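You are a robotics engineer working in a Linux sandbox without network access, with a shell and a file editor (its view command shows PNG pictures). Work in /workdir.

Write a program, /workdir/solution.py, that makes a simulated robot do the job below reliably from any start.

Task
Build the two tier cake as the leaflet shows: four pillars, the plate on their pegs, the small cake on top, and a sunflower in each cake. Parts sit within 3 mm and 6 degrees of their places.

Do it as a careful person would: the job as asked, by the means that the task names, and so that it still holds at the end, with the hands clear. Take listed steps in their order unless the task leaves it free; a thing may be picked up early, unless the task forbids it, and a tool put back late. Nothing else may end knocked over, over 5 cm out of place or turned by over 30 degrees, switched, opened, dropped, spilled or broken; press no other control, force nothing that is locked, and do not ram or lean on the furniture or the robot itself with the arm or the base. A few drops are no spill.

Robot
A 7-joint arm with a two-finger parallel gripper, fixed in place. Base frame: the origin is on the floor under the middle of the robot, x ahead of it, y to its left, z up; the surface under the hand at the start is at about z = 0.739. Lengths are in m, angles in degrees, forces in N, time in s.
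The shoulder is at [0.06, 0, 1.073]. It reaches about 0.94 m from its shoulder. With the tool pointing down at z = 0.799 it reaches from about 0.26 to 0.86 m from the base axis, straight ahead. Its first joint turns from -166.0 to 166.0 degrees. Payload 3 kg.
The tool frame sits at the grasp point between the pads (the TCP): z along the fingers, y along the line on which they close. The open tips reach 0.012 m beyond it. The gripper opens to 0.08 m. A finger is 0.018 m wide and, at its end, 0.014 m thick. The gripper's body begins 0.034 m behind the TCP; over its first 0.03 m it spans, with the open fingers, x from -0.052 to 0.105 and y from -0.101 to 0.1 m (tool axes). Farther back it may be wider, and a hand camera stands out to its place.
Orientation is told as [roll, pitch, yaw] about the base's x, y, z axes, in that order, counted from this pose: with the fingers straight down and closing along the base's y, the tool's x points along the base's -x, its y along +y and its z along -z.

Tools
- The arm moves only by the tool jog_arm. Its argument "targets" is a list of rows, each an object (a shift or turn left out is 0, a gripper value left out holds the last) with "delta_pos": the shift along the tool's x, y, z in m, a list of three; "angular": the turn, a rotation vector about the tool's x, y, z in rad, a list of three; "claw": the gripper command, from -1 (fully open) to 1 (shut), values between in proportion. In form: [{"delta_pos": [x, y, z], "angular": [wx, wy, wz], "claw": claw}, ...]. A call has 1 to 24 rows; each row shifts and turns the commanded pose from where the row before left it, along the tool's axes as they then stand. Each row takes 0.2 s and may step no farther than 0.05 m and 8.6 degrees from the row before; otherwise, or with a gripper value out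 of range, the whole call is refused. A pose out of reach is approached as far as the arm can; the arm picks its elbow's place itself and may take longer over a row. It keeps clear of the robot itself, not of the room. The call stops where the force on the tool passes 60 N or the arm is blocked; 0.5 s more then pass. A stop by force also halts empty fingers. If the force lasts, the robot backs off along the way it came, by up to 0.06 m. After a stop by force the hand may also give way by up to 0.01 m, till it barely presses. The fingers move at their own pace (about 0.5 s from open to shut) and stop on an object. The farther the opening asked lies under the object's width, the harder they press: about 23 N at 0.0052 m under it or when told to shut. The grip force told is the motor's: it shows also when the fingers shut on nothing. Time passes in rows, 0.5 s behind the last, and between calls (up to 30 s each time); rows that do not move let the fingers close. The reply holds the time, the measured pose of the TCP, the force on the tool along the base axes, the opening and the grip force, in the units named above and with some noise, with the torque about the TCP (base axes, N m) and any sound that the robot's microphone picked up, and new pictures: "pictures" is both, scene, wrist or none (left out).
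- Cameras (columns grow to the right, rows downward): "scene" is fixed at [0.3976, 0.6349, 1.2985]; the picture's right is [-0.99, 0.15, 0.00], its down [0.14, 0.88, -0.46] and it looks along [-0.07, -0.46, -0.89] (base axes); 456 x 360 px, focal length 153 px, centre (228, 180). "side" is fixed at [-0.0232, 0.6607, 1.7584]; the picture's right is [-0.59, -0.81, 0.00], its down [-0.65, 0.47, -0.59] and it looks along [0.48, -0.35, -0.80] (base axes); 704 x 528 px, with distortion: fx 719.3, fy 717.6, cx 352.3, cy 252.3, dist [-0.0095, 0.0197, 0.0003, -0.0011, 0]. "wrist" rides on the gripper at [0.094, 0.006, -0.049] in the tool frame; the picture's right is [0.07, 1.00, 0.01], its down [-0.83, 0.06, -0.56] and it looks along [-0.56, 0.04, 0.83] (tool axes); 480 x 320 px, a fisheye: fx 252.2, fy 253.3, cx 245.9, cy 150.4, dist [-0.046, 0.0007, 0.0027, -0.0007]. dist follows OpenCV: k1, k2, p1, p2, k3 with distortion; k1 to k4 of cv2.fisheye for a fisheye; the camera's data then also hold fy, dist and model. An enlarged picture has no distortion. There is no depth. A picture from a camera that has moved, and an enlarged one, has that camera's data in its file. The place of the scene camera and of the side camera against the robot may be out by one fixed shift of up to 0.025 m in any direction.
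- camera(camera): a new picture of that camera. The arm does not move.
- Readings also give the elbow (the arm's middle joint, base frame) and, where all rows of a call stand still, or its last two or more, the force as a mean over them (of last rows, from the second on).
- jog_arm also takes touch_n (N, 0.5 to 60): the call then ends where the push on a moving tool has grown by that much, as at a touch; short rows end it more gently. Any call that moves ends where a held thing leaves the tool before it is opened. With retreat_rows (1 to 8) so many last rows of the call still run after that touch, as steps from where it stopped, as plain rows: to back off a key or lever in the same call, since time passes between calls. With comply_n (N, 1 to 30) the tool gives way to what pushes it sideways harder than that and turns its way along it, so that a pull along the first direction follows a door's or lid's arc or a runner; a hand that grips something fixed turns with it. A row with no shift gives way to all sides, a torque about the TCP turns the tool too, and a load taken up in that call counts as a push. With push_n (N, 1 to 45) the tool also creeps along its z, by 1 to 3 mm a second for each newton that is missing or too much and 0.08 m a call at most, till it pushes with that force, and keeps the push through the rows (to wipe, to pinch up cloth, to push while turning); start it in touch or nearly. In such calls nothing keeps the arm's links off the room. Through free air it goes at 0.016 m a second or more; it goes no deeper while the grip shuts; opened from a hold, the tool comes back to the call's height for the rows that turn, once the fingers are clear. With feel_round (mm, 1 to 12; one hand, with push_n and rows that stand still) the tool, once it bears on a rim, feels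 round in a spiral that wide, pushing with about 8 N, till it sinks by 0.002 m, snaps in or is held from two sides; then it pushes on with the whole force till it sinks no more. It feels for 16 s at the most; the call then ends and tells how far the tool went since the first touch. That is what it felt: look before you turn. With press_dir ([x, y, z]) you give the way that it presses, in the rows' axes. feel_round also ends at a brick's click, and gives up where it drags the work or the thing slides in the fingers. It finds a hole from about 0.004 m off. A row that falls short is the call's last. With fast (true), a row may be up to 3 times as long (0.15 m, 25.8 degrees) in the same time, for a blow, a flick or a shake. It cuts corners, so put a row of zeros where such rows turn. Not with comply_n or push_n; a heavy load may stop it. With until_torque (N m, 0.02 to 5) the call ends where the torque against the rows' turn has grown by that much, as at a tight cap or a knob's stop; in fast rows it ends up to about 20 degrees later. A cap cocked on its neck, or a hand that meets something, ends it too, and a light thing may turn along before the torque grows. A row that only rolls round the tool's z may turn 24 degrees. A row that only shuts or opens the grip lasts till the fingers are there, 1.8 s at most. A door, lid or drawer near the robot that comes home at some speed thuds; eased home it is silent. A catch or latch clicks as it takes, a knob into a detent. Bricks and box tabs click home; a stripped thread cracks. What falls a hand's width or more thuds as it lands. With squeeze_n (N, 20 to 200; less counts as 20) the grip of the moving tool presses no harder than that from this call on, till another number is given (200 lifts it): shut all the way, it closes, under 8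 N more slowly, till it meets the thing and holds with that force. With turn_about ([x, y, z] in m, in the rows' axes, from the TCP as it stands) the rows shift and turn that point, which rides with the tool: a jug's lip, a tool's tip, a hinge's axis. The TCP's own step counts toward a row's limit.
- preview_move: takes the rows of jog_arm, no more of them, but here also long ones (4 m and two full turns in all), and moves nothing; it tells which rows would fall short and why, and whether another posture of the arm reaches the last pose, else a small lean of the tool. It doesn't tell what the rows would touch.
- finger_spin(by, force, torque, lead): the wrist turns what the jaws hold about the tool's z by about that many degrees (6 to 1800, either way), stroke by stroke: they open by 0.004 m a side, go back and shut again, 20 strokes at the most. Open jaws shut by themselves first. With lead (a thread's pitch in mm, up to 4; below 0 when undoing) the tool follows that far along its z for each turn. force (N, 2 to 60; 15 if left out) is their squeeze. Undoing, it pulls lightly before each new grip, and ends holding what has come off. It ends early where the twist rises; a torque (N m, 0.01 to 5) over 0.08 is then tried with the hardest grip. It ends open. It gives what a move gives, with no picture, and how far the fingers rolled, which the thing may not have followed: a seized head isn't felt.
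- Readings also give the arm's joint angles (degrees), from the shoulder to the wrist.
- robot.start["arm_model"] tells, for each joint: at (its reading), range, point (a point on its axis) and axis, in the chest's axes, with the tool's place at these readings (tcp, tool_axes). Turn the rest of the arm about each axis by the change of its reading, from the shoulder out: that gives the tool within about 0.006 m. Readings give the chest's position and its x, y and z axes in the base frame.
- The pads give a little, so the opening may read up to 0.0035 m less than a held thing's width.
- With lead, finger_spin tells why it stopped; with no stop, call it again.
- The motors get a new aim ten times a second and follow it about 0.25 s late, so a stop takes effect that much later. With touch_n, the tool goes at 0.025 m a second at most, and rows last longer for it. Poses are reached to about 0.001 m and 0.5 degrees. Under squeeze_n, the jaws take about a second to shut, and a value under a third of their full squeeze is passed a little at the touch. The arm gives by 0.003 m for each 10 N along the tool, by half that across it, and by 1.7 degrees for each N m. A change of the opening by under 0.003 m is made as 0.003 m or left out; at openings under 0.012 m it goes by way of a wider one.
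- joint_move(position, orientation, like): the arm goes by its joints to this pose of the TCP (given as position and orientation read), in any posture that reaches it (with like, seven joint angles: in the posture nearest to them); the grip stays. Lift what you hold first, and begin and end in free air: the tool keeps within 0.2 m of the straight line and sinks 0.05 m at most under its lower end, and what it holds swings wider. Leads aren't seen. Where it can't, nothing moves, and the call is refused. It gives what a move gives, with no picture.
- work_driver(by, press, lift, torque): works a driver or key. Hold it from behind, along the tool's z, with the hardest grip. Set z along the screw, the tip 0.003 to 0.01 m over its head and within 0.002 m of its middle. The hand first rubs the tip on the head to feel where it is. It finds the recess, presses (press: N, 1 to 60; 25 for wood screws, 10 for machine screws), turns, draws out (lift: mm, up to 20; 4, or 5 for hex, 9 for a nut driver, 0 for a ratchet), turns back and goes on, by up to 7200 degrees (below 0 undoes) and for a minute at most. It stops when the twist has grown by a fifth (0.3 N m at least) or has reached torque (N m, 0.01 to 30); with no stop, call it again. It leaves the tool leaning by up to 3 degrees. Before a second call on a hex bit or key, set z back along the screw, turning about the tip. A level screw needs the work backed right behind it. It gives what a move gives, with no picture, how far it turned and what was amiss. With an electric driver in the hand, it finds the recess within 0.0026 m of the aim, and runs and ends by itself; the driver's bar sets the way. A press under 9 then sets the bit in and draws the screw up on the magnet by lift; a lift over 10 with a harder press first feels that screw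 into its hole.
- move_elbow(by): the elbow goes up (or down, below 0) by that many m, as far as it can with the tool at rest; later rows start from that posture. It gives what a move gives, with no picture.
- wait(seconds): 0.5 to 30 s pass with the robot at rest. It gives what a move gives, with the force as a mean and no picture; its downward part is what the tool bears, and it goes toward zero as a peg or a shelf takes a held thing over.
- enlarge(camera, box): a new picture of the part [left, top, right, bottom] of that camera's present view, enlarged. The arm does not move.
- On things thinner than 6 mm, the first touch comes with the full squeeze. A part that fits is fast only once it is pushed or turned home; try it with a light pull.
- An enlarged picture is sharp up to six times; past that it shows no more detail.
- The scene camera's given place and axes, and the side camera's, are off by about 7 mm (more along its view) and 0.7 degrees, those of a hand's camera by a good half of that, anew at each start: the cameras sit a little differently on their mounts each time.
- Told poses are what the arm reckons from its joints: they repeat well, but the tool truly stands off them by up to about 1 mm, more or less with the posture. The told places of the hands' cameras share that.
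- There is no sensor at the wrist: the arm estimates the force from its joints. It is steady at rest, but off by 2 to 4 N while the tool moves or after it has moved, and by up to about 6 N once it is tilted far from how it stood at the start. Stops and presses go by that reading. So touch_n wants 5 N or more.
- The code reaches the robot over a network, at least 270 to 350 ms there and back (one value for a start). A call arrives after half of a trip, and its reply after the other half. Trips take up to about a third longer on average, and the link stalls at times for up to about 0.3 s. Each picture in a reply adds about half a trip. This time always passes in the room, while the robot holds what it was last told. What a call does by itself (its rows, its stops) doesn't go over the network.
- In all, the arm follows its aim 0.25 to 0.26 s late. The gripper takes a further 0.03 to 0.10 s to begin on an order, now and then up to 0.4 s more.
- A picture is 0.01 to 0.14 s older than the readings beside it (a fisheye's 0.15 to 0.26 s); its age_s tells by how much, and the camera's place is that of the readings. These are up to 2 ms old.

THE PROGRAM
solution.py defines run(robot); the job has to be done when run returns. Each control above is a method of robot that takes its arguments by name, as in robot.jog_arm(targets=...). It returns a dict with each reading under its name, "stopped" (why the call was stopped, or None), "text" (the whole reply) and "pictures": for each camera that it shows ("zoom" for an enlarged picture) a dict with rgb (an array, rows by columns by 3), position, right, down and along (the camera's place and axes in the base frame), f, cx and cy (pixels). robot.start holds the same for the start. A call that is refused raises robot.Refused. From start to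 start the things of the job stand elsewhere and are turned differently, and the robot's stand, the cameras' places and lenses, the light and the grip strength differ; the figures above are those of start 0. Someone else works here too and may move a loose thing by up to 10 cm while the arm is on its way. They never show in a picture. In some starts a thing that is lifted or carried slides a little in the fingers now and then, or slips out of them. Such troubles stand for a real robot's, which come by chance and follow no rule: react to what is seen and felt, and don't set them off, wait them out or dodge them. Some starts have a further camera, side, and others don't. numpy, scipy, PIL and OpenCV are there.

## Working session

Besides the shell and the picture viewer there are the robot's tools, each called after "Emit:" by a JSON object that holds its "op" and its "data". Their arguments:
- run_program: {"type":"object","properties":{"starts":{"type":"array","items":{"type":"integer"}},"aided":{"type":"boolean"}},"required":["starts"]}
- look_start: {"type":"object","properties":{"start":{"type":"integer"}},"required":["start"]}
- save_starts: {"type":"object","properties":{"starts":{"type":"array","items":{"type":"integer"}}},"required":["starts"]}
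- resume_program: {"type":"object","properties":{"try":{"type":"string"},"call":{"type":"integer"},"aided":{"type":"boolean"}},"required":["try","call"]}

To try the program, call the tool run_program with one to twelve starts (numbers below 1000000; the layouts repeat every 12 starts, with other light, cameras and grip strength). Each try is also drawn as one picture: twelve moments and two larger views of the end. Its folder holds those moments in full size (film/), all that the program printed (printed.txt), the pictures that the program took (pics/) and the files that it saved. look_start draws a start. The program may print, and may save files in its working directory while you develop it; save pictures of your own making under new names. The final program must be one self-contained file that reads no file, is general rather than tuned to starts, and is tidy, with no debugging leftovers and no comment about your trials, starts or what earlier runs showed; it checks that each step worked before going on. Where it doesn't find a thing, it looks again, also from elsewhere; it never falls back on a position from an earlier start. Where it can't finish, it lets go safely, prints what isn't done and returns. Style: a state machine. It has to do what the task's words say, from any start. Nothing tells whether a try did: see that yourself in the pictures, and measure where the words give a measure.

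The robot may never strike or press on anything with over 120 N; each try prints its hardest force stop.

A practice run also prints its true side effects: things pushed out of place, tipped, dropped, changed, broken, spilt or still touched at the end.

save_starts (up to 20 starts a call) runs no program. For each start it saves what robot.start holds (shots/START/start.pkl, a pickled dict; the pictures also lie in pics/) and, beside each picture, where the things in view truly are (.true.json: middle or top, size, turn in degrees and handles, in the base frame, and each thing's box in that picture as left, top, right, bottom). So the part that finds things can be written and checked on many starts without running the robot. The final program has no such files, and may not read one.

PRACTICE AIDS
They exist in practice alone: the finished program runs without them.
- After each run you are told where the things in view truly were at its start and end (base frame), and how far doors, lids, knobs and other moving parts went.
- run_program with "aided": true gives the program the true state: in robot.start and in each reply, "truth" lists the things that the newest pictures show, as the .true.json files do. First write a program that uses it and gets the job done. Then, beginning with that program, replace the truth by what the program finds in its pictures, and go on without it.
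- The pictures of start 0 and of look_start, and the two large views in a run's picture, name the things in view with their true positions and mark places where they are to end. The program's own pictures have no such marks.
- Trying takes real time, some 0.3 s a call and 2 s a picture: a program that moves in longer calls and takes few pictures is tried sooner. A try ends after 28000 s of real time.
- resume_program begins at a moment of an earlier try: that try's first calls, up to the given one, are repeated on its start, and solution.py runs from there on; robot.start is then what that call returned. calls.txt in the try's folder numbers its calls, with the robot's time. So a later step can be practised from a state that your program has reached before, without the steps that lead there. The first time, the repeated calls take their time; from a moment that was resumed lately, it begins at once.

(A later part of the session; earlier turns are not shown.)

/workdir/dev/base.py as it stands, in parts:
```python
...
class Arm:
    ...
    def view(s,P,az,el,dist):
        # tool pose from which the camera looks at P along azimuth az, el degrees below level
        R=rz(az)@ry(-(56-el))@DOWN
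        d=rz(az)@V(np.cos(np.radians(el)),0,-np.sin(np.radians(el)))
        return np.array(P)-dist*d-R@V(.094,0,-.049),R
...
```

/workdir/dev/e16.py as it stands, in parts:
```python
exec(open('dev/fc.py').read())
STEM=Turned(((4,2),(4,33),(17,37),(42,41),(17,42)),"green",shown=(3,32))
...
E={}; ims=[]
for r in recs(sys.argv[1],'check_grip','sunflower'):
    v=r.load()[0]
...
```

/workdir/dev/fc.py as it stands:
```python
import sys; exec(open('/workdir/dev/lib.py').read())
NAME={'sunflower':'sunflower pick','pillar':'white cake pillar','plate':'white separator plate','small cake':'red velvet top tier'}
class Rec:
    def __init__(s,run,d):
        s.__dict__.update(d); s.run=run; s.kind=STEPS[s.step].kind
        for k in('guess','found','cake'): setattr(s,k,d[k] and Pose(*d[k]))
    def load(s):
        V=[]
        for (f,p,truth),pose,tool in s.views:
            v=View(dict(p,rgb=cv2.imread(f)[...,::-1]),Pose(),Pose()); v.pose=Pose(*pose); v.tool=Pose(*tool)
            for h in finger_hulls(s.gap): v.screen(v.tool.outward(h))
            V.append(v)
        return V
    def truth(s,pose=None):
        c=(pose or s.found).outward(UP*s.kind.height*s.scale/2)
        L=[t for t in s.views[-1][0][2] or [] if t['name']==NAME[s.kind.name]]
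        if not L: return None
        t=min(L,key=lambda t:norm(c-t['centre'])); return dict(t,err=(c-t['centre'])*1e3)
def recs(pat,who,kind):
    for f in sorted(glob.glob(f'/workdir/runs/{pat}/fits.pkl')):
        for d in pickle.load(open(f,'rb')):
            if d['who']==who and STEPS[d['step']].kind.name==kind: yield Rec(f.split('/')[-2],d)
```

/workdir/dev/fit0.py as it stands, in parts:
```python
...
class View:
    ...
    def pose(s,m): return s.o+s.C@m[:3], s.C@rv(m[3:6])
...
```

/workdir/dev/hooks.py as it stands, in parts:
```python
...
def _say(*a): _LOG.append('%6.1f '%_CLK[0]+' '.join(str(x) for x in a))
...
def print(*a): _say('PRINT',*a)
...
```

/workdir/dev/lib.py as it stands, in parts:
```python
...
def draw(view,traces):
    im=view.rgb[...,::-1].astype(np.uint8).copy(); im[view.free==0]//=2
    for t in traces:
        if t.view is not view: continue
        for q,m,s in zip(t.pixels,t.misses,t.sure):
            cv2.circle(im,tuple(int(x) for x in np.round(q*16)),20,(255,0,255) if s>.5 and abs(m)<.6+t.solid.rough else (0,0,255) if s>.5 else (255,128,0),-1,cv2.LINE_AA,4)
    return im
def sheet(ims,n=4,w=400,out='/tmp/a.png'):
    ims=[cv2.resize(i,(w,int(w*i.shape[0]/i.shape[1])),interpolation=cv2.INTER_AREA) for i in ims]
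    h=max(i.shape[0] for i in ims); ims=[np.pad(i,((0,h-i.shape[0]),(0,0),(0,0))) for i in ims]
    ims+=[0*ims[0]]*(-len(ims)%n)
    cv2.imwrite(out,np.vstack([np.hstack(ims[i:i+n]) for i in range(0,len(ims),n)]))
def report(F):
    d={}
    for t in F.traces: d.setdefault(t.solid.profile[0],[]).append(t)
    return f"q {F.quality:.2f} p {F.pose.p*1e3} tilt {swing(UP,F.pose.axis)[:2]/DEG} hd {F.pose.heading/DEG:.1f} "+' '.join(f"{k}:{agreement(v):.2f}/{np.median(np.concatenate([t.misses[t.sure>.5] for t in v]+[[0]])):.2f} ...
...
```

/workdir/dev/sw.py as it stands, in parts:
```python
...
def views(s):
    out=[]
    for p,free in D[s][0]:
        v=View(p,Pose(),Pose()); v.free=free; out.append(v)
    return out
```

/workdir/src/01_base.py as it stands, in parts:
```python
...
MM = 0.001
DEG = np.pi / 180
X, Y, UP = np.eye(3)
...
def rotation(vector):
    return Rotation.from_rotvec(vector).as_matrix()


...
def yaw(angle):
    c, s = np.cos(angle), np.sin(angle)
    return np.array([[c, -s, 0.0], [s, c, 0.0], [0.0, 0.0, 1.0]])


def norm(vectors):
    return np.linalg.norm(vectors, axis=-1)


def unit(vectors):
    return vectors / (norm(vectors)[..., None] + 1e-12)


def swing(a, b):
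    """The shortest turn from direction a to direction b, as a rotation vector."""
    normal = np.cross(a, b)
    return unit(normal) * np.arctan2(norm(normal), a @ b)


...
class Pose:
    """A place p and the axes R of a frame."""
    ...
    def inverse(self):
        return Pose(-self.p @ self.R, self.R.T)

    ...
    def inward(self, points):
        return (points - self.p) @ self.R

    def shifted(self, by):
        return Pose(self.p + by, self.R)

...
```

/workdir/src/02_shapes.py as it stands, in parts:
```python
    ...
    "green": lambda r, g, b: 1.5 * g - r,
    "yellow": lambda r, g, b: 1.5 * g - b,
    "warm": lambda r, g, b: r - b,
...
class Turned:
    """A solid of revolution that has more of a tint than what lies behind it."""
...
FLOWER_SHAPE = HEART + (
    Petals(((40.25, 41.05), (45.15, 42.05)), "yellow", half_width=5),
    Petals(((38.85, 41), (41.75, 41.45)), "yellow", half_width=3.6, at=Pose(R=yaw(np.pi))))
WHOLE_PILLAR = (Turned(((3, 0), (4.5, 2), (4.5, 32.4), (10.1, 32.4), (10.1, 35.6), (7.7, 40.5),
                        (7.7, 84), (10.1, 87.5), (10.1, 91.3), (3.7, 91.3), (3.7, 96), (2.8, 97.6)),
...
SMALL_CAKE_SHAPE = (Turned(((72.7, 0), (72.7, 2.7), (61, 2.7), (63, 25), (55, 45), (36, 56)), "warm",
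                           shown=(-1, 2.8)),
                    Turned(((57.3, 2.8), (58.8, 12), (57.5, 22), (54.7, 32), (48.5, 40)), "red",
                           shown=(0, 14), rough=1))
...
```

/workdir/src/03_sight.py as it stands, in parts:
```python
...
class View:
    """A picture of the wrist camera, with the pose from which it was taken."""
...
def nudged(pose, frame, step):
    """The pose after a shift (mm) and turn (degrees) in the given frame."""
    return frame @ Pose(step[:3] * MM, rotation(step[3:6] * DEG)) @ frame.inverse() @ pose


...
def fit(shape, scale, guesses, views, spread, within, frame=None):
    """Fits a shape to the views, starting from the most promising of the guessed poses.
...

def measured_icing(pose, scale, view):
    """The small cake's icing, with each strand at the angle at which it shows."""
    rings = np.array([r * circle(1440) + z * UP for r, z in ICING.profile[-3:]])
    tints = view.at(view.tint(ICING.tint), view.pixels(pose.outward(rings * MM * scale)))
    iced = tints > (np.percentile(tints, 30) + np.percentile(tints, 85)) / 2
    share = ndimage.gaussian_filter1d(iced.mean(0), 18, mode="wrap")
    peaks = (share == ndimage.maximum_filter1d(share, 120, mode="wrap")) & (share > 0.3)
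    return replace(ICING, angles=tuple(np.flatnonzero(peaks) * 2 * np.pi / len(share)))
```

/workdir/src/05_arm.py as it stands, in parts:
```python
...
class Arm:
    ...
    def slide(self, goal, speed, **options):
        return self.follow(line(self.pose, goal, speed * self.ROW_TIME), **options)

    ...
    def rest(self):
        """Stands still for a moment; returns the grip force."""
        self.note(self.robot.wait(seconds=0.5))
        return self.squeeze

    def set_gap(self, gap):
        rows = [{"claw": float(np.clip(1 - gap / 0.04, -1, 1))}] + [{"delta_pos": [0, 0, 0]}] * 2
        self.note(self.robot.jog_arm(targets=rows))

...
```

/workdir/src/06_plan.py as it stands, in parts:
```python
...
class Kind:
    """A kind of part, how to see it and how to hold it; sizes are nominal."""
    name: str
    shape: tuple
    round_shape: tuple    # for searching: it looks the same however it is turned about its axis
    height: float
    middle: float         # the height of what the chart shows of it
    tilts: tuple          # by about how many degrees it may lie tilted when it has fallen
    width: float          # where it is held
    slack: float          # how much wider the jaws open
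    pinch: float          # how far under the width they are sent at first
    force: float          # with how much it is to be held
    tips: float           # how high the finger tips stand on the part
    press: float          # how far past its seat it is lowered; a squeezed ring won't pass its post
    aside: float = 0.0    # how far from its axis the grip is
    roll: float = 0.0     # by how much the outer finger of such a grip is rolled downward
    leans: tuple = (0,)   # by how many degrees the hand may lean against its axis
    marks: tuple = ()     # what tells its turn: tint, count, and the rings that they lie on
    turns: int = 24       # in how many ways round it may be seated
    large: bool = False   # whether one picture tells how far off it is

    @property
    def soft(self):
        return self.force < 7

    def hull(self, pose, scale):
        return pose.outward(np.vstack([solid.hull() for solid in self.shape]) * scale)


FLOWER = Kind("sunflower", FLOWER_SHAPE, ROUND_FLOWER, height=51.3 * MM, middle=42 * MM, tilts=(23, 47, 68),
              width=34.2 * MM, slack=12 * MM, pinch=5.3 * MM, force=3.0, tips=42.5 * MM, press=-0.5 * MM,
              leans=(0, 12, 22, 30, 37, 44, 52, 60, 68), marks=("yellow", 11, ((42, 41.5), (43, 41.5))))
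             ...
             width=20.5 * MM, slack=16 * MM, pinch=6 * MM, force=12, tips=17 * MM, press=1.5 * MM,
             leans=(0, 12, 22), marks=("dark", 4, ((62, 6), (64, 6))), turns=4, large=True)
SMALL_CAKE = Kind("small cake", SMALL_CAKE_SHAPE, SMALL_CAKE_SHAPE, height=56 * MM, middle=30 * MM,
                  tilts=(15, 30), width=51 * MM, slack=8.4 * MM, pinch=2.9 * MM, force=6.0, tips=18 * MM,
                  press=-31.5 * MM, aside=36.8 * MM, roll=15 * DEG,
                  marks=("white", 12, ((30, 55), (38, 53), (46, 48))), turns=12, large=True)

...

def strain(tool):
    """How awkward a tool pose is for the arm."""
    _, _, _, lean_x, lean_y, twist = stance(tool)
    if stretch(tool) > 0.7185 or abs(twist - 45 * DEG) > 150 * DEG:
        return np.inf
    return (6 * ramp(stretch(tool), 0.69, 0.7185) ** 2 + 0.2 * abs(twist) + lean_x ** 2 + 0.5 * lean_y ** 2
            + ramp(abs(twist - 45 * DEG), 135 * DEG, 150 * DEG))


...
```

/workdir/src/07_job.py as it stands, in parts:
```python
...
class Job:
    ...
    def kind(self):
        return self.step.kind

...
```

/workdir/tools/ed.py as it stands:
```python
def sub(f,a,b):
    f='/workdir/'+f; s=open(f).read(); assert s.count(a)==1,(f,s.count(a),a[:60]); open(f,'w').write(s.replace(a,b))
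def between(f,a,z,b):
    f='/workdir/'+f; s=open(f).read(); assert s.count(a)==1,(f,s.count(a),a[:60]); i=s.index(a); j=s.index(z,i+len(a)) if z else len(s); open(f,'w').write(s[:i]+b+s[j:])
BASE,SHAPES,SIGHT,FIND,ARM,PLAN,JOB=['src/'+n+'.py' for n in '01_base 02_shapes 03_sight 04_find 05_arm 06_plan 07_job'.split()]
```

View /tmp/a.png

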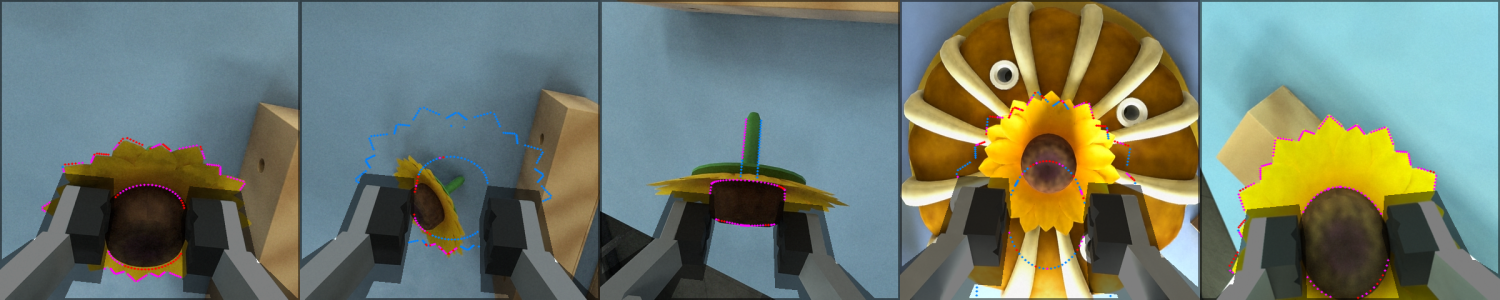

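```bash
cd /workdir && python - <<'E'
exec(open('tools/ed.py').read())
sub(SHAPES,'''    "yellow": lambda''','''    "leaf": lambda r, g, b: g - np.maximum(r, b),
    "yellow": lambda''')
sub(SHAPES,'''WHOLE_PILLAR = (Turned''','''STEM = Turned(((4, 2), (4, 33), (17, 37), (42, 41), (17, 42)), "leaf", shown=(3, 32))
WHOLE_PILLAR = (Turned''')
sub(SIGHT,"\n\n\n\n\ndef measured_icing","\n\n\ndef measured_icing")
s=open(SIGHT).read().rstrip('\n')+'\n'; open(SIGHT,'w').write(s)
sub(PLAN,'''    large: bool = False   # whether one picture tells how far off it is
''','''    play: tuple = (0.01, 1.5, 1.5, 2, 3, 2)   # how far it shifts in the hand; x is the line of sight
''')
sub(PLAN,"turns=4, large=True)","turns=4,\n             play=(1, 1.5, 1.5, 2, 3, 2))")
sub(PLAN,'''                  press=-31.5 * MM, aside=36.8 * MM, roll=15 * DEG,
                  marks=("white", 12, ((30, 55), (38, 53), (46, 48))), turns=12, large=True)''','''                  press=-31.5 * MM, aside=36.8 * MM, roll=15 * DEG, play=(2, 1.5, 3, 4, 5, 3),
                  marks=("white", 12, ((30, 55), (38, 53), (46, 48))), turns=12)''')
sub(PLAN,'''def strain(tool):''','''def fit_held(kind, shape, scale, held, view, gap):
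    """Fits a part that is squeezed to that gap; it may have swivelled between the pads."""
    pads = view.tool @ Pose(8 * MM * UP)
    sight = pads @ Pose(R=rotation(swing(X, unit(pads.inward(view.pose.p)))))
    squashes = 1 - gap / (kind.width * scale) + np.linspace(-0.03, 0.045, 6) if kind.soft else [0.0]
    fits = []
    for swivels in ([0], np.arange(-24, 25, 6)):
        guesses = [nudged(view.tool @ held, pads, np.r_[0, 0, 0, swivel * Y]) for swivel in swivels]
        for view.squash in squashes:
            fits.append(fit(shape, scale, guesses, [view], kind.play, 7, sight))
        found = min(fits, key=lambda one: one.error)
        if found.quality > 0.7 or not kind.soft:
            break
    return found


def strain(tool):''')
E
cat > dev/e17.py <<'E'
exec(open('dev/fc.py').read())
picks={r.run:r for r in recs('032_*','pick','small cake')}
for run,p in picks.items():
    v=p.load()[0]; I=measured_icing(p.found,p.scale,v)
    R=list(recs(run,'check_grip','small cake'))[:4]; o='%s T%s'%(run[-2:],[r.truth()['tilt'] for r in R])
    held=Pose(*R[0].views[0][2]).inverse()@R[0].guess
    for r in R:
        v=r.load()[0]; t0=time.time(); F=fit_held(SMALL_CAKE,SMALL_CAKE_SHAPE+(I,),r.scale,held,v,r.gap+Arm.PAD_GIVE*r.squeeze); held=v.tool.inverse()@F.pose
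        t=r.truth(F.pose); o+=' | %.1f q%.2f e%.1f'%(F.pose.tilt/DEG,F.quality,norm(t['err'][:2]))
    print(o,'%.1fs'%(time.time()-t0))
E=[]
for r in recs('032_*','check_grip','sunflower'):
    v=r.load()[0]
    if not r.truth(): continue
    F=fit_held(FLOWER,FLOWER_SHAPE+(STEM,),r.scale,v.tool.inverse()@r.guess,v,r.gap+Arm.PAD_GIVE*r.squeeze); t=r.truth(F.pose)
    E.append([F.quality,F.error,norm(t['err'][:2]),F.pose.tilt/DEG-t['tilt']])
    if F.quality<.76 or abs(E[-1][3])>2: print(r.run[-2:],r.n,t['tilt'],np.round(E[-1],2),report(F).split('hd')[1])
E
time python dev/e17.py
```

```text
60 T[6, 3, 6, 4] | 6.0 q0.81 e1.9 | 1.5 q0.83 e0.5 | 4.5 q0.83 e0.3 | 2.4 q0.83 e0.3 0.3s
61 T[0, 5, 5, 4] | 6.4 q0.69 e2.1 | 2.3 q0.69 e2.7 | 3.3 q0.70 e2.6 | 4.1 q0.69 e2.5 1.3s
62 T[2, 4, 3, 1] | 2.0 q0.95 e0.5 | 2.2 q0.93 e0.5 | 1.9 q0.93 e1.0 | 0.8 q0.93 e0.3 0.2s
63 T[6, 2, 4, 5] | 7.8 q0.73 e2.7 | 1.5 q0.68 e4.1 | 0.7 q0.65 e4.4 | 1.6 q0.64 e4.7 1.3s
64 T[2, 2, 1, 1] | 3.7 q0.86 e1.4 | 3.1 q0.79 e0.6 | 1.6 q0.85 e0.9 | 3.5 q0.79 e0.5 0.2s
65 T[13, 13, 14, 7] | 13.1 q0.61 e2.1 | 14.6 q0.78 e2.3 | 15.6 q0.77 e2.1 | 8.9 q0.92 e2.1 0.3s
66 T[1, 3, 3, 3] | 3.3 q0.87 e2.4 | 0.4 q0.83 e2.4 | 0.5 q0.83 e2.3 | 0.6 q0.80 e2.5 0.3s
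67 T[3, 2, 1, 1] | 4.3 q0.84 e1.0 | 0.8 q0.82 e0.3 | 0.8 q0.84 e1.2 | 1.1 q0.85 e0.8 0.3s
68 T[1, 3, 2, 2] | 3.7 q0.71 e2.2 | 2.8 q0.85 e1.7 | 1.4 q0.84 e1.0 | 1.6 q0.84 e1.7 0.3s
69 T[2, 12, 10, 0] | 2.9 q0.85 e1.2 | 11.4 q0.88 e0.8 | 9.9 q0.88 e1.4 | 19.8 q0.36 e5.3 1.1s
70 T[1, 3, 4, 4] | 2.7 q0.76 e1.4 | 2.8 q0.82 e1.4 | 2.6 q0.80 e1.0 | 2.7 q0.86 e1.2 0.2s
71 T[1, 1, 6, 4] | 1.6 q0.76 e3.8 | 3.2 q0.76 e3.0 | 6.9 q0.78 e2.6 | 5.6 q0.83 e2.1 0.2s
62 28 2 [ 0.74  0.39  1.61 -0.  ]  -36.3 (17.1, 36.7):0.71/0.46 (40.25, 41.05):0.74/0.38 (38.85, 41):0.69/0.45 (4, 2):0.00/0.00
64 124 20 [0.76 0.34 4.5  2.41]  26.1 (17.1, 36.7):0.49/-0.13 (40.25, 41.05):0.81/-0.07 (38.85, 41):0.83/-0.00 (4, 2):0.00/0.00
64 131 47 [  0.1    0.5   77.45 -23.09]  30.7 (17.1, 36.7):0.15/-0.04 (40.25, 41.05):0.10/0.08 (38.85, 41):0.05/-0.19 (4, 2):0.00/0.00
64 173 1 [ 0.72  0.31  0.66 -0.43]  -47.8 (17.1, 36.7):0.90/0.13 (40.25, 41.05):0.74/-0.15 (38.85, 41):0.80/0.13 (4, 2):0.10/-0.56
65 26 56 [ 0.85  0.19  1.15 -2.32]  2.5 (17.1, 36.7):0.65/0.12 (40.25, 41.05):0.88/0.10 (38.85, 41):0.91/0.10 (4, 2):0.00/0.00
65 34 0 [0.21 0.49 1.69 1.57]  -50.5 (17.1, 36.7):0.16/0.00 (40.25, 41.05):0.29/-0.14 (38.85, 41):0.17/0.24 (4, 2):0.00/0.00
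real	0m41.190s
user	0m41.225s
sys	0m0.152s
```

```bash
cd /workdir && cat > dev/e18.py <<'E'
exec(open('dev/fc.py').read())
picks={r.run:r for r in recs('032_*','pick','small cake')}
ims=[]
for run,p in picks.items():
    v=p.load()[0]; I=measured_icing(p.found,p.scale,v)
    R=list(recs(run,'check_grip','small cake'))[:3]
    held=Pose(*R[0].views[0][2]).inverse()@R[0].guess; side=np.sign(held.p[1])
    for r in R:
        v=r.load()[0]; F=fit_held(SMALL_CAKE,SMALL_CAKE_SHAPE+(I,),r.scale,held,v,r.gap+Arm.PAD_GIVE*r.squeeze); held=v.tool.inverse()@F.pose
    M=v.tool.R*(1,side,1)
    print(run[-2:],'side',side,'pick',(p.truth()['err']@Pose(*R[0].views[0][2]).R*(1,side,1)).round(1),'old',(r.truth()['err']@M).round(1),'new',(r.truth(F.pose)['err']@M).round(1),'foot new-old',((F.pose.p-r.found.p)@M*1e3).round(1),'gap',r.gap,r.squeeze,r.truth()['size'])
    if run[-2:] in('63','71','61'): ims.append(draw(v,F.traces))
sheet(ims,3,500)
E
time python dev/e18.py
```

```text
60 side 1.0 pick [-0.7 -0.1  0.5] old [1.6 2.2 0.8] new [-0.   0.4 -1.1] foot new-old [ 0.5 -1.  -1.3] gap 0.0474 3.9 [0.15, 0.15, 0.058]
61 side -1.0 pick [-0.8  0.4 -0.1] old [-3.1 -0.8  4. ] new [ 0.6 -1.7 -5.3] foot new-old [ 3.2 -0.4 -9.2] gap 0.0425 2.8 [0.142, 0.142, 0.055]
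62 side -1.0 pick [-0.6  0.2  2. ] old [-0.   1.3  0.6] new [-0.5 -0.6 -1.1] foot new-old [ 1.5 -1.7 -1.7] gap 0.0473 4.8 [0.148, 0.148, 0.058]
63 side -1.0 pick [-0.8  0.6  0.8] old [-3.3 -2.3  1.9] new [-2.3 -3.4 -1.6] foot new-old [ 2.1 -0.3 -3. ] gap 0.0458 5.3 [0.147, 0.147, 0.057]
64 side 1.0 pick [-0.2  0.9  0.9] old [ 0.4  1.  -0.2] new [ 0.8 -0.  -2.2] foot new-old [ 1.2 -0.8 -1.9] gap 0.0418 6.9 [0.142, 0.142, 0.055]
65 side -1.0 pick [-0.1 -0.   1.9] old [ 4.7  3.6 -5.5] new [-0.6  1.2  3.2] foot new-old [-0.6 -9.9  6.3] gap 0.0486 4.4 [0.144, 0.144, 0.056]
66 side -1.0 pick [-1.5  0.2  1.6] old [-2.6  0.5  4. ] new [-2.2 -0.5  1.7] foot new-old [ 1.2 -0.1 -2.1] gap 0.0462 4.9 [0.145, 0.145, 0.056]
67 side -1.0 pick [-1.2  0.3  2. ] old [-0.6  0.3  2. ] new [ 0.2 -0.7 -2.1] foot new-old [ 2.  -2.4 -4.3] gap 0.0466 5.0 [0.152, 0.152, 0.059]
68 side 1.0 pick [-0.2  0.6  1.7] old [-1.   1.   1.7] new [ 0.1 -0.6 -2.2] foot new-old [ 1.7 -0.5 -3.7] gap 0.0468 5.5 [0.142, 0.142, 0.055]
69 side 1.0 pick [-1.2  0.2  1.4] old [ 3.3  3.5 -8.3] new [-0.8  0.9  1.2] foot new-old [ 0.3 -6.5  8.3] gap 0.0446 7.0 [0.141, 0.141, 0.055]
70 side 1.0 pick [-0.5 -0.4  0. ] old [-0.1  0.6  1.3] new [-1.1 -0.2  1.6] foot new-old [0.7 0.1 0.7] gap 0.0445 4.8 [0.147, 0.147, 0.057]
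71 side 1.0 pick [-0.9 -0.5  0.8] old [-0.3 -0.8 -2.8] new [-2.1 -1.5  0.2] foot new-old [ 1.2 -3.8  2.5] gap 0.0497 5.9 [0.151, 0.151, 0.058]
real	0m17.318s
user	0m17.325s
sys	0m0.104s
```

View /tmp/a.png

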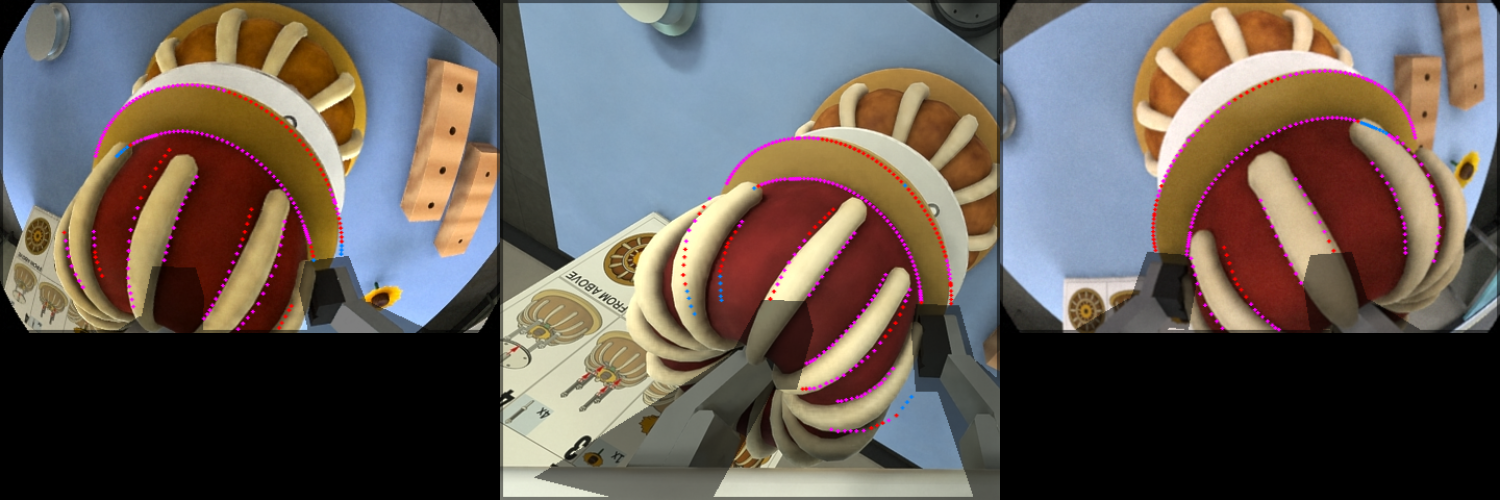

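```bash
cd /workdir && cat > dev/e19.py <<'E'
exec(open('dev/fc.py').read())
picks={r.run:r for r in recs('032_*','pick','small cake')}
def pixels(self,points):
    s=self.squash*np.ones(3)
    return self.lens.pixels(self.pose.inward(points-((points-self.tool.p)@unit(s))[...,None]*s))
View.pixels=pixels
def fh(kind,shape,scale,held,view,gap,dirs,play):
    pads = view.tool @ Pose(8 * MM * UP)
    sight = pads @ Pose(R=rotation(swing(X, unit(pads.inward(view.pose.p)))))
    fits=[]
    for swivels in ([0], np.arange(-24, 25, 6)):
        guesses = [nudged(view.tool @ held, pads, np.r_[0, 0, 0, swivel * Y]) for swivel in swivels]
        for d,a in product(np.linspace(-0.03, 0.045, 6),dirs):
            view.squash=(1 - gap / (kind.width * scale)+d)*view.tool.R@yaw(a*DEG)@Y
            fits.append((fit(shape, scale, guesses, [view], play, 7, sight),d,a))
        found = min(fits, key=lambda one: one[0].error)
        if found[0].quality > 0.7: break
    return found
for dirs,play in eval(sys.argv[1]):
  E=[];A=[]
  for run,p in picks.items():
    v=p.load()[0]; I=measured_icing(p.found,p.scale,v)
    R=list(recs(run,'check_grip','small cake'))[:3]
    held=Pose(*R[0].views[0][2]).inverse()@R[0].guess; side=np.sign(held.p[1])
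    for r in R:
        v=r.load()[0]; F,d,a=fh(SMALL_CAKE,SMALL_CAKE_SHAPE+(I,),r.scale,held,v,r.gap+Arm.PAD_GIVE*r.squeeze,np.array(dirs)*side,play); held=v.tool.inverse()@F.pose
        t=r.truth(F.pose); E.append([F.error,F.quality,F.pose.tilt/DEG-t['tilt'],*(t['err']@v.tool.R*(1,side,1)),norm(t['err'][:2]),d]); 
    A.append(int(a*side))
  E=np.array(E); print(dirs,play,'%.3f'%E[:,0].mean(),E.mean(0)[1:],E.std(0)[1:],abs(E).max(0)[2:],A)
E
python dev/e19.py '[([0],(2,1.5,3,4,5,3)),([-12],(2,1.5,3,4,5,3))]' & python dev/e19.py '[([-24,-12,0,12],(2,1.5,3,4,5,3))]'; wait
```

```text
[0] (2, 1.5, 3, 4, 5, 3) 0.334 [ 0.8   0.11 -0.67 -0.47 -0.64  1.77  0.03] [0.08 1.87 1.03 1.29 2.15 1.03 0.01] [6.44 2.68 3.39 6.12 4.39 0.04] [0, 0, 0, 0, 0, 0, 0, 0, 0, 0, 0, 0]
[-12] (2, 1.5, 3, 4, 5, 3) 0.313 [ 0.82  1.09 -0.42  1.26  1.    2.2   0.03] [0.07 2.36 0.9  1.28 2.56 0.93 0.02] [6.61 2.21 3.05 4.75 3.52 0.04] [-12, -12, -12, -12, -12, -12, -12, -12, -12, -12, -12, -12]
[-24, -12, 0, 12] (2, 1.5, 3, 4, 5, 3) 0.294 [ 0.85  0.32 -0.33  0.61  0.03  1.47  0.04] [0.06 2.12 0.84 1.1  2.29 1.02 0.01] [4.14 2.17 3.05 5.44 3.71 0.04] [0, -12, 0, -24, 0, -24, 0, 0, -12, 0, -12, -12]
```

```bash
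cd /workdir && sed -i 's/np.linspace(-0.03, 0.045, 6),dirs/np.linspace(-0.03, 0.09, 9),dirs/' dev/e19.py && (python dev/e19.py '[([0],(2,1.5,3,4,5,3)),([-6],(2,1.5,3,4,5,3)),([0],(1,1.5,2,3,4,2))]' & python dev/e19.py '[([-20,-10,0],(2,1.5,3,4,5,3))]'; wait)
```

```text
[-20, -10, 0] (2, 1.5, 3, 4, 5, 3) 0.285 [ 0.86  0.29 -0.08  0.5  -0.66  1.8   0.04] [0.06 1.84 1.01 1.47 2.47 1.06 0.02] [3.79 2.17 3.73 5.45 3.71 0.07] [0, -10, 0, -20, 0, -20, 0, 0, -10, 0, -10, -10]
[0] (2, 1.5, 3, 4, 5, 3) 0.328 [ 0.81  0.15 -0.25 -0.71 -1.87  2.15  0.05] [0.09 2.07 1.48 1.64 2.89 1.5  0.03] [ 6.44  5.6   5.35 10.89  6.59  0.09] [0, 0, 0, 0, 0, 0, 0, 0, 0, 0, 0, 0]
[-6] (2, 1.5, 3, 4, 5, 3) 0.311 [ 0.82  0.41 -0.41  0.18 -0.59  1.87  0.04] [0.07 1.96 0.88 1.66 2.56 1.3  0.03] [4.42 2.46 4.83 6.22 6.16 0.09] [-6, -6, -6, -6, -6, -6, -6, -6, -6, -6, -6, -6]
[0] (1, 1.5, 2, 3, 4, 2) 0.330 [ 0.81 -0.04 -0.51 -0.56 -1.17  1.96  0.04] [0.08 2.02 1.09 1.58 2.19 1.22 0.02] [3.7  3.07 3.91 7.88 4.99 0.09] [0, 0, 0, 0, 0, 0, 0, 0, 0, 0, 0, 0]
```

```bash
cd /workdir && cat > tools/closes.py <<'E'
import pickle,glob,sys,re
for D in sorted(glob.glob('/workdir/runs/'+sys.argv[1])):
    try: T=pickle.load(open(D+'/tape.pkl','rb'))
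    except Exception: continue
    L=[(m.group(1),m.group(2),int(m.group(3))) for m in re.finditer(r'STATE (\w+) (.*) call (\d+)',open(D+'/log.txt').read())]
    for (s,n,a),(s2,_,b) in zip(L,L[1:]):
        if s=='pick' and n.startswith(sys.argv[2]):
            o=''; first=True
            for nm,k,r in T[a+1:b+2]:
                if nm=='jog_arm' and 'claw' in k['targets'][0]:
                    if first: first=False; continue
                    o+=' >%.1f:'%((1-k['targets'][0]['claw'])*40)
                if o and 'finger_gap' in r: o+=' %.1f/%.1f'%(r['finger_gap']*1e3,r['gripper_force'])
            print(D[-6:],o)
E
python tools/closes.py '032_*' sunflower; echo; python tools/closes.py '032_*' small
```

```text
tart60  >30.1: 26.4/18.3 31.0/3.0 31.0/3.1 31.0/3.0 31.0/2.9
tart60  >30.1: 27.9/3.3 31.0/3.1 31.0/3.5 31.0/2.8 31.0/4.3
tart61  >28.2: 28.4/5.7 28.4/6.0 28.4/6.1 28.4/5.9 28.4/5.7
tart62  >29.7: 25.5/19.9 30.2/2.9 30.2/2.9 30.2/3.1 30.2/3.3
tart62  >29.7: 30.2/3.4 30.0/3.0 30.0/2.9 30.0/2.7 30.0/2.7
tart63  >29.3: 29.7/4.9 29.5/5.4 29.5/5.1 29.5/5.1 29.5/5.6
tart63  >29.3: 29.5/0.4 30.4/5.2 30.4/5.0 30.4/4.8 30.4/4.2
tart64  >28.1: 28.7/6.7 28.6/6.7 28.6/6.3 28.6/7.0 28.6/6.6
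tart64  >28.1: 26.0/6.7 28.7/1.4 28.4/2.8 >31.3: 32.0/0.4 >26.8: 27.5/8.1 27.4/8.2 27.4/8.5 27.4/8.1 27.4/7.6
tart64  >28.1: 24.3/29.1 29.1/5.6 29.1/5.9 29.1/5.5 29.1/5.8
tart65  >28.7: 29.7/4.4 29.7/4.8 29.7/4.8 29.7/4.9 29.7/4.6
tart65  >28.7: 29.5/6.1 29.5/6.5 29.5/5.9 29.5/6.1 29.5/6.4
tart65  >28.7: 25.5/20.6 29.5/5.5 29.5/5.5 29.5/4.8 29.5/5.6
tart66  >28.9: 30.1/4.6 29.8/4.3 29.8/3.8 29.8/4.1 29.8/4.1
tart66  >28.9: 30.2/5.8 29.9/4.3 29.9/4.0 29.9/4.5 29.9/4.1
tart67  >30.5: 31.8/6.1 32.0/5.0 32.0/5.2 32.0/5.6 32.0/5.0
tart67  >30.5: 30.4/0.0 30.4/0.1 30.4/0.1 >33.7: 33.3/0.1 >28.0: 28.4/0.0 28.4/0.0 28.4/0.0 >31.2: 31.5/0.2 >25.4: 25.3/0.2 25.3/0.0 25.3/0.0 25.3/0.1 25.3/0.0 >47.8: 47.4/0.1
tart67 
tart67 
tart67 
tart67 
tart67 
tart67 
tart67 
tart67 
tart68  >28.2: 29.2/5.9 29.0/5.8 29.0/6.0 29.0/5.9 29.0/5.7
tart68  >28.2: 29.0/6.6 29.0/6.6 29.0/6.3 29.0/6.5 29.0/7.0
tart69  >28.0: 28.4/3.3 29.2/5.2 29.2/4.5 29.2/4.4 29.2/5.0
tart70  >29.4: 30.2/6.3 30.2/6.3 30.2/6.0 30.2/5.8 30.2/5.8
tart70  >29.4: 30.4/5.3 30.4/5.1 30.4/4.9 30.4/4.7 30.4/5.0
tart71  >30.1: 31.7/3.6 31.1/3.2 31.1/2.7 31.1/2.7 31.1/2.6
tart71  >30.1: 32.0/3.8 31.5/3.5 31.3/2.7 31.3/3.0 31.3/2.5

tart60  >49.9: 50.5/3.0 50.2/2.3 56.4/0.1 >46.7: 47.7/4.9 47.7/5.0 47.7/5.1 48.0/5.2 48.0/5.3
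tart61  >47.1: 41.6/23.5 47.5/1.7 47.5/1.1 >43.9: 43.6/0.4 44.3/4.7 44.1/4.2 >47.1: 47.5/2.2 >42.3: 42.1/0.2 42.7/3.4 42.5/2.9 42.5/2.8 42.5/3.4 42.5/2.7
tart62  >49.2: 50.3/6.5 49.5/3.7 49.5/3.9 >52.4: 52.7/0.5 >47.3: 48.5/6.3 48.0/5.1 48.0/4.6 >50.5: 51.0/3.0 >46.1: 47.5/9.3 47.0/7.0 47.0/7.0 47.3/4.8 47.3/4.8
tart63  >48.7: 45.1/28.9 49.3/3.0 49.3/3.2 >51.9: 52.4/0.9 >46.2: 47.1/4.7 47.1/5.0 47.1/4.7 >49.4: 49.5/5.9 >45.1: 46.2/7.3 46.2/7.7 46.2/7.9 46.2/7.7 46.2/7.2
tart64  >46.9: 47.3/3.2 46.9/1.1 46.9/1.1 >43.7: 44.0/1.8 44.2/2.3 44.4/2.6 >46.9: 46.9/0.1 >40.6: 41.5/9.7 41.8/6.6 41.8/7.5 41.8/6.9 41.8/7.1
tart65  >47.9: 57.9/0.3 44.0/18.9 44.0/18.6 49.3/6.9 48.8/5.6
tart66  >48.1: 49.4/3.5 49.1/2.8 49.0/2.3 >51.3: 52.0/0.0 >45.0: 47.4/8.1 46.6/5.8 46.4/6.0 46.2/5.7 46.2/5.1
tart67  >50.4: 51.7/6.4 47.4/15.3 51.7/2.6 >53.6: 53.9/1.2 >47.5: 49.1/6.5 48.3/4.4 48.3/3.3 >50.7: 52.0/4.3 >45.2: 47.4/7.5 46.7/5.9 46.6/6.4 46.7/5.8 46.6/6.3
tart68  >47.1: 47.7/6.2 47.5/4.6 47.5/4.7 >50.3: 50.6/0.1 >45.9: 46.1/1.2 46.8/5.5 46.8/5.2 47.0/5.5 47.0/5.4
tart69  >46.8: 47.5/6.6 47.2/4.8 46.8/3.7 >50.0: 50.4/1.1 >44.8: 46.1/5.4 46.1/5.8 45.7/4.5 >48.0: 49.0/4.4 >43.5: 44.3/6.1 44.3/5.7 44.3/6.1 44.3/6.4 44.3/5.8
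tart70  >48.9: 48.9/4.8 48.4/2.8 48.4/3.1 >52.1: 52.5/0.4 >46.1: 45.8/0.4 46.3/3.5 46.3/4.5 >49.3: 49.7/2.2 >44.0: 44.2/4.4 44.5/4.7 44.5/4.5 44.5/5.0 44.5/4.5
tart71  >50.0: 52.0/5.4 51.5/4.1 51.3/3.4 >53.2: 54.0/1.7 >47.8: 50.8/8.6 49.7/7.1 49.7/6.6 49.7/6.5 49.7/6.3
```

```bash
cd /workdir && cat > solution.py <<'E'
import numpy as np
def run(robot):
    def go(rows):
        return robot.jog_arm(targets=rows)["finger_gap"]*1e3
    c=lambda g:{"claw":float(1-g/40)}
    Z={"delta_pos":[0,0,0]}
    out={}
    for rep in range(5):
        for name,step in (("s3.3",3.3),("s5",5),("s6.4",6.4),("s8",8),("s11",11),("s17",17),("ramp11",11)):
            g=70; go([c(g),Z,Z]); robot.wait(seconds=.5)
            for k in range(3 if step>12 else 4):
                if name=="ramp11": rows=[dict(c(g-step*(i+1)/3),**Z) for i in range(3) for _ in range(3)]
                else: rows=[c(g-step),Z,Z]
                g-=step; a=go(rows)-g; b=robot.wait(seconds=.5)["finger_gap"]*1e3-g
                out.setdefault(name,[]).append((round(a,1),round(b,1)))
    for k,v in out.items(): print(k,len(v),[x for x in v if max(abs(x[0]),abs(x[1]))>1.0])
E
```

```text
(no output)
```

Emit:
{"op": "run_program", "data": {"starts": [60,61,63,65], "aided": true}}

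```text
start 60: the program ran to its end; ended at 536 s after 340 calls; force stops 0; side effects: none; picture: runs/034_start60/film.png
truly, at the start (base frame, m): large lemon ring cake middle [0.454, 0.202, 0.789], turned -96.0 degrees; white cake pillar middle [0.306, 0.417, 0.796], turned 109.0 degrees; white cake pillar middle [0.358, 0.433, 0.796], turned -37.0 degrees; white cake pillar middle [0.41, 0.448, 0.796], turned -4.0 degrees; white cake pillar middle [0.462, 0.464, 0.796], turned 155.0 degrees; sunflower pick middle [0.585, 0.542, 0.766], turned 171.0 degrees; white separator plate middle [0.575, -0.087, 0.759], turned -82.0 degrees; red velvet top tier middle [0.386, -0.138, 0.797], turned 104.0 degrees; sunflower pick middle [0.571, 0.72, 0.766], turned -130.0 degrees; pillar block middle [0.384, 0.441, 0.759], turned -73.0 degrees; flower block middle [0.447, 0.612, 0.759], turned -89.0 degrees
truly, at the end (base frame, m): large lemon ring cake middle [0.454, 0.202, 0.789], turned -96.0 degrees; white cake pillar middle [0.306, 0.417, 0.796], turned 109.0 degrees; white cake pillar middle [0.358, 0.433, 0.796], turned -37.0 degrees; white cake pillar middle [0.41, 0.448, 0.796], turned -4.0 degrees; white cake pillar middle [0.462, 0.464, 0.796], turned 155.0 degrees; sunflower pick middle [0.585, 0.542, 0.766], turned 171.0 degrees; white separator plate middle [0.575, -0.087, 0.759], turned -82.0 degrees; red velvet top tier middle [0.386, -0.138, 0.797], turned 104.0 degrees; sunflower pick middle [0.571, 0.72, 0.766], turned -130.0 degrees; pillar block middle [0.384, 0.441, 0.759], turned -73.0 degrees; flower block middle [0.447, 0.612, 0.759], turned -89.0 degrees
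s3.3 20 []
s5 20 []
s6.4 20 []
s8 20 []
s11 20 []
s17 15 []
ramp11 20 []

start 61: the program ran to its end; ended at 514 s after 340 calls; force stops 0; side effects: none; picture: runs/034_start61/film.png
truly, at the start (base frame, m): large lemon ring cake middle [0.258, 0.486, 0.792], turned -120.0 degrees; white cake pillar middle [0.016, 0.559, 0.799], turned 161.0 degrees; white cake pillar middle [0.043, 0.603, 0.799], turned -120.0 degrees; white cake pillar middle [0.071, 0.647, 0.799], turned 130.0 degrees; white cake pillar middle [0.098, 0.691, 0.799], turned 61.0 degrees; sunflower pick middle [-0.081, 0.785, 0.771], turned 35.0 degrees; white separator plate middle [0.593, 0.377, 0.764], turned -36.0 degrees; red velvet top tier middle [0.416, 0.163, 0.801], turned 147.0 degrees; sunflower pick middle [0.218, 0.854, 0.771], turned 47.0 degrees; pillar block middle [0.057, 0.625, 0.764], turned -32.0 degrees
truly, at the end (base frame, m): large lemon ring cake middle [0.258, 0.486, 0.792], turned -120.0 degrees; white cake pillar middle [0.016, 0.559, 0.799], turned 161.0 degrees; white cake pillar middle [0.043, 0.603, 0.799], turned -120.0 degrees; white cake pillar middle [0.071, 0.647, 0.799], turned 130.0 degrees; white cake pillar middle [0.098, 0.691, 0.799], turned 61.0 degrees; sunflower pick middle [-0.081, 0.785, 0.771], turned 35.0 degrees; white separator plate middle [0.593, 0.377, 0.764], turned -36.0 degrees; red velvet top tier middle [0.416, 0.163, 0.801], turned 147.0 degrees; sunflower pick middle [0.218, 0.854, 0.771], turned 47.0 degrees; pillar block middle [0.057, 0.625, 0.764], turned -32.0 degrees
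s3.3 20 []
s5 20 []
s6.4 20 []
s8 20 []
s11 20 []
s17 15 []
ramp11 20 []

start 63: the program ran to its end; ended at 530 s after 340 calls; force stops 0; side effects: none; picture: runs/034_start63/film.png
truly, at the start (base frame, m): large lemon ring cake middle [0.509, 0.147, 0.794], turned -76.0 degrees; white cake pillar middle [0.459, 0.395, 0.801], turned 86.0 degrees; white cake pillar middle [0.512, 0.399, 0.801], turned 40.0 degrees; white cake pillar middle [0.564, 0.404, 0.801], turned -35.0 degrees; white cake pillar middle [0.617, 0.408, 0.801], turned -79.0 degrees; sunflower pick middle [0.422, 0.501, 0.772], turned 175.0 degrees; white separator plate middle [0.621, -0.211, 0.765], turned 88.0 degrees; red velvet top tier middle [0.422, -0.186, 0.804], turned 169.0 degrees; sunflower pick middle [0.691, 0.61, 0.772], turned -104.0 degrees; pillar block middle [0.538, 0.401, 0.765], turned -85.0 degrees
truly, at the end (base frame, m): large lemon ring cake middle [0.509, 0.147, 0.794], turned -76.0 degrees; white cake pillar middle [0.459, 0.395, 0.801], turned 86.0 degrees; white cake pillar middle [0.512, 0.399, 0.801], turned 40.0 degrees; white cake pillar middle [0.564, 0.404, 0.801], turned -35.0 degrees; white cake pillar middle [0.617, 0.408, 0.801], turned -79.0 degrees; sunflower pick middle [0.422, 0.501, 0.772], turned 175.0 degrees; white separator plate middle [0.621, -0.211, 0.765], turned 88.0 degrees; red velvet top tier middle [0.422, -0.186, 0.804], turned 169.0 degrees; sunflower pick middle [0.691, 0.61, 0.772], turned -104.0 degrees; pillar block middle [0.538, 0.401, 0.765], turned -85.0 degrees
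s3.3 20 []
s5 20 []
s6.4 20 []
s8 20 []
s11 20 []
s17 15 []
ramp11 20 []

start 65: the program ran to its end; ended at 514 s after 340 calls; force stops 0; side effects: none; picture: runs/034_start65/film.png
truly, at the start (base frame, m): large lemon ring cake middle [0.56, 0.161, 0.785], turned -82.0 degrees; white cake pillar middle [0.422, 0.411, 0.792], turned -175.0 degrees; white cake pillar middle [0.47, 0.39, 0.792], turned 141.0 degrees; white cake pillar middle [0.518, 0.369, 0.792], turned -17.0 degrees; white cake pillar middle [0.566, 0.348, 0.792], turned 94.0 degrees; sunflower pick middle [0.484, 0.63, 0.763], turned -163.0 degrees; white separator plate middle [0.608, -0.203, 0.756], turned 174.0 degrees; red velvet top tier middle [0.374, -0.219, 0.795], turned -65.0 degrees; sunflower pick middle [0.686, 0.495, 0.763], turned 14.0 degrees; pillar block middle [0.494, 0.38, 0.757], turned -114.0 degrees; flower block middle [0.524, 0.537, 0.757], turned -71.0 degrees
truly, at the end (base frame, m): large lemon ring cake middle [0.56, 0.161, 0.785], turned -82.0 degrees; white cake pillar middle [0.422, 0.411, 0.792], turned -175.0 degrees; white cake pillar middle [0.47, 0.39, 0.792], turned 141.0 degrees; white cake pillar middle [0.518, 0.369, 0.792], turned -17.0 degrees; white cake pillar middle [0.566, 0.348, 0.792], turned 94.0 degrees; sunflower pick middle [0.484, 0.63, 0.763], turned -163.0 degrees; white separator plate middle [0.608, -0.203, 0.756], turned 174.0 degrees; red velvet top tier middle [0.374, -0.219, 0.795], turned -65.0 degrees; sunflower pick middle [0.686, 0.495, 0.763], turned 14.0 degrees; pillar block middle [0.494, 0.38, 0.757], turned -114.0 degrees; flower block middle [0.524, 0.537, 0.757], turned -71.0 degrees
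s3.3 20 []
s5 20 []
s6.4 20 []
s8 20 []
s11 20 []
s17 15 []
ramp11 20 []
```

```bash
cd /workdir && grep -h "STATE pick small" runs/032_start6{1,3}/log.txt && cat > dev/d10.py <<'E'

def _close(s,gap,force):
    home=s.pose; w=gap+2.9*MM; rng=np.random.default_rng(0)
    for rep in range(7):
        for name,seq in (('direct',[-2.9]),('two',[.4,-2.9]),('three',[2.2,-1.1,-4.4]),('deep',[-5.5])):
            s.set_gap(w+8.4*MM); s.rest(); s.rest(); s.slide(home@Pose(Y*MM*rng.uniform(-1.5,1.5)),.01); o=''
            for g in seq:
                s.set_gap(w+g*MM); o+=' >%.1f: %.1f/%.1f'%(g,(s.gap-w)/MM,s.squeeze)
            for i in range(2): s.rest(); o+=' %.1f/%.1f'%((s.gap-w)/MM,s.squeeze)
            _say('EXP',name,o)
    s.set_gap(w+8.4*MM); s.slide(s.pose.shifted(.08*UP),.03); s.robot.camera(camera='wrist')
    raise StopIteration
Arm.close_on=_close
E
./mr 032_start63 $(grep -h "STATE pick small" runs/032_start63/log.txt | awk '{print $NF}') dev/d10.py
```

```text
 586.8 STATE pick small cake on the plate call 355
 616.1 STATE pick small cake on the plate call 357
```

Emit:
{"op": "resume_program", "data": {"try": "032_start63", "call": 357, "aided": true}}

```text
start 63: the program ran to its end; ended at 956 s after 229 calls; force stops 0; side effects: none; picture: runs/035_start63/film.png
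truly, at the start (base frame, m): large lemon ring cake middle [0.509, 0.147, 0.794], turned -76.0 degrees; white cake pillar middle [0.459, 0.395, 0.801], turned 86.0 degrees; white cake pillar middle [0.512, 0.399, 0.801], turned 40.0 degrees; white cake pillar middle [0.564, 0.404, 0.801], turned -35.0 degrees; white cake pillar middle [0.617, 0.408, 0.801], turned -79.0 degrees; sunflower pick middle [0.422, 0.501, 0.772], turned 175.0 degrees; white separator plate middle [0.621, -0.211, 0.765], turned 88.0 degrees; red velvet top tier middle [0.422, -0.186, 0.804], turned 169.0 degrees; sunflower pick middle [0.691, 0.61, 0.772], turned -104.0 degrees; pillar block middle [0.538, 0.401, 0.765], turned -85.0 degrees
truly, at the end (base frame, m): large lemon ring cake middle [0.509, 0.147, 0.794], turned -76.0 degrees; white cake pillar middle [0.541, 0.202, 0.859], turned 71.0 degrees; white cake pillar middle [0.454, 0.18, 0.859], turned 23.0 degrees; white cake pillar middle [0.563, 0.115, 0.859], turned -65.0 degrees; white cake pillar middle [0.476, 0.093, 0.859], turned -108.0 degrees; sunflower pick middle [0.509, 0.148, 0.835], turned -122.0 degrees; white separator plate middle [0.508, 0.147, 0.921], turned 105.0 degrees; red velvet top tier middle [0.422, -0.189, 0.804], turned 179.0 degrees; sunflower pick middle [0.691, 0.61, 0.772], turned -104.0 degrees
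```

```bash
cd /workdir && grep -h "EXP\|CRASH" runs/035*/log.txt | cut -c8- | sort -s -k2,2
```

```text
EXP deep  >-5.5: -5.2/0.7 -5.8/42.2 -4.7/4.9
EXP deep  >-5.5: -4.7/8.5 -4.7/5.2 -4.7/5.5
EXP deep  >-5.5: -4.7/6.7 -4.7/5.9 -4.7/5.6
EXP deep  >-5.5: -4.5/6.2 -4.5/6.2 -4.5/6.1
EXP deep  >-5.5: -5.2/6.4 -5.4/6.4 -5.2/5.8
EXP deep  >-5.5: -5.8/42.0 -4.7/4.0 -4.5/4.2
EXP deep  >-5.5: -4.5/7.0 -5.0/5.6 -5.0/5.3
EXP direct  >-2.9: -2.1/8.0 -2.8/5.1 -2.8/5.1
EXP direct  >-2.9: -3.0/4.5 -3.2/3.9 -3.2/3.6
EXP direct  >-2.9: -2.3/5.8 -2.8/3.6 -2.8/3.5
EXP direct  >-2.9: -6.9/24.3 -6.9/24.9 -6.1/29.0
EXP direct  >-2.9: -2.8/2.6 -2.5/2.9 -2.8/3.0
EXP direct  >-2.9: -2.5/6.0 -3.2/4.1 -3.2/3.5
EXP direct  >-2.9: -2.8/5.3 -3.2/3.8 -3.2/3.9
EXP three  >2.2: 2.1/1.2 >-1.1: -1.0/0.9 >-4.4: -5.2/4.5 -4.1/0.8 -3.9/3.5
EXP three  >2.2: 2.3/0.2 >-1.1: -1.0/2.5 >-4.4: -4.3/0.5 -3.6/4.0 -3.9/3.3
EXP three  >2.2: 2.5/0.6 >-1.1: -1.0/2.8 >-4.4: 5.4/0.3 -3.9/3.7 -3.9/3.6
EXP three  >2.2: 2.7/0.9 >-1.1: -0.8/2.8 >-4.4: -4.5/2.2 -3.9/4.6 -3.9/3.7
EXP three  >2.2: 2.5/0.6 >-1.1: -0.8/3.6 >-4.4: -5.0/1.7 -3.9/3.8 -3.9/4.6
EXP three  >2.2: 2.1/0.6 >-1.1: -1.0/1.9 >-4.4: -7.4/30.2 -7.8/27.4 -3.9/4.0
EXP three  >2.2: 2.5/0.1 >-1.1: -0.8/2.7 >-4.4: -4.7/0.1 -4.1/3.5 -4.1/3.8
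EXP two  >0.4: 0.5/0.9 >-2.9: -2.5/3.8 -2.1/4.0 2.7/0.1
EXP two  >0.4: -0.3/5.5 >-2.9: -4.1/4.9 -2.5/3.3 -2.5/2.6
EXP two  >0.4: 0.3/1.1 >-2.9: -3.2/0.0 -2.5/2.7 -2.5/2.8
EXP two  >0.4: 0.3/1.8 >-2.9: -3.0/1.4 -2.3/3.1 -2.5/3.2
EXP two  >0.4: 0.5/1.3 >-2.9: -7.4/24.0 -2.5/2.8 -2.5/2.2
EXP two  >0.4: 0.1/0.3 >-2.9: -3.0/4.0 -3.2/3.3 -3.2/3.4
EXP two  >0.4: 1.0/0.3 >-2.9: -3.6/3.7 -2.3/2.4 -2.3/1.8
```

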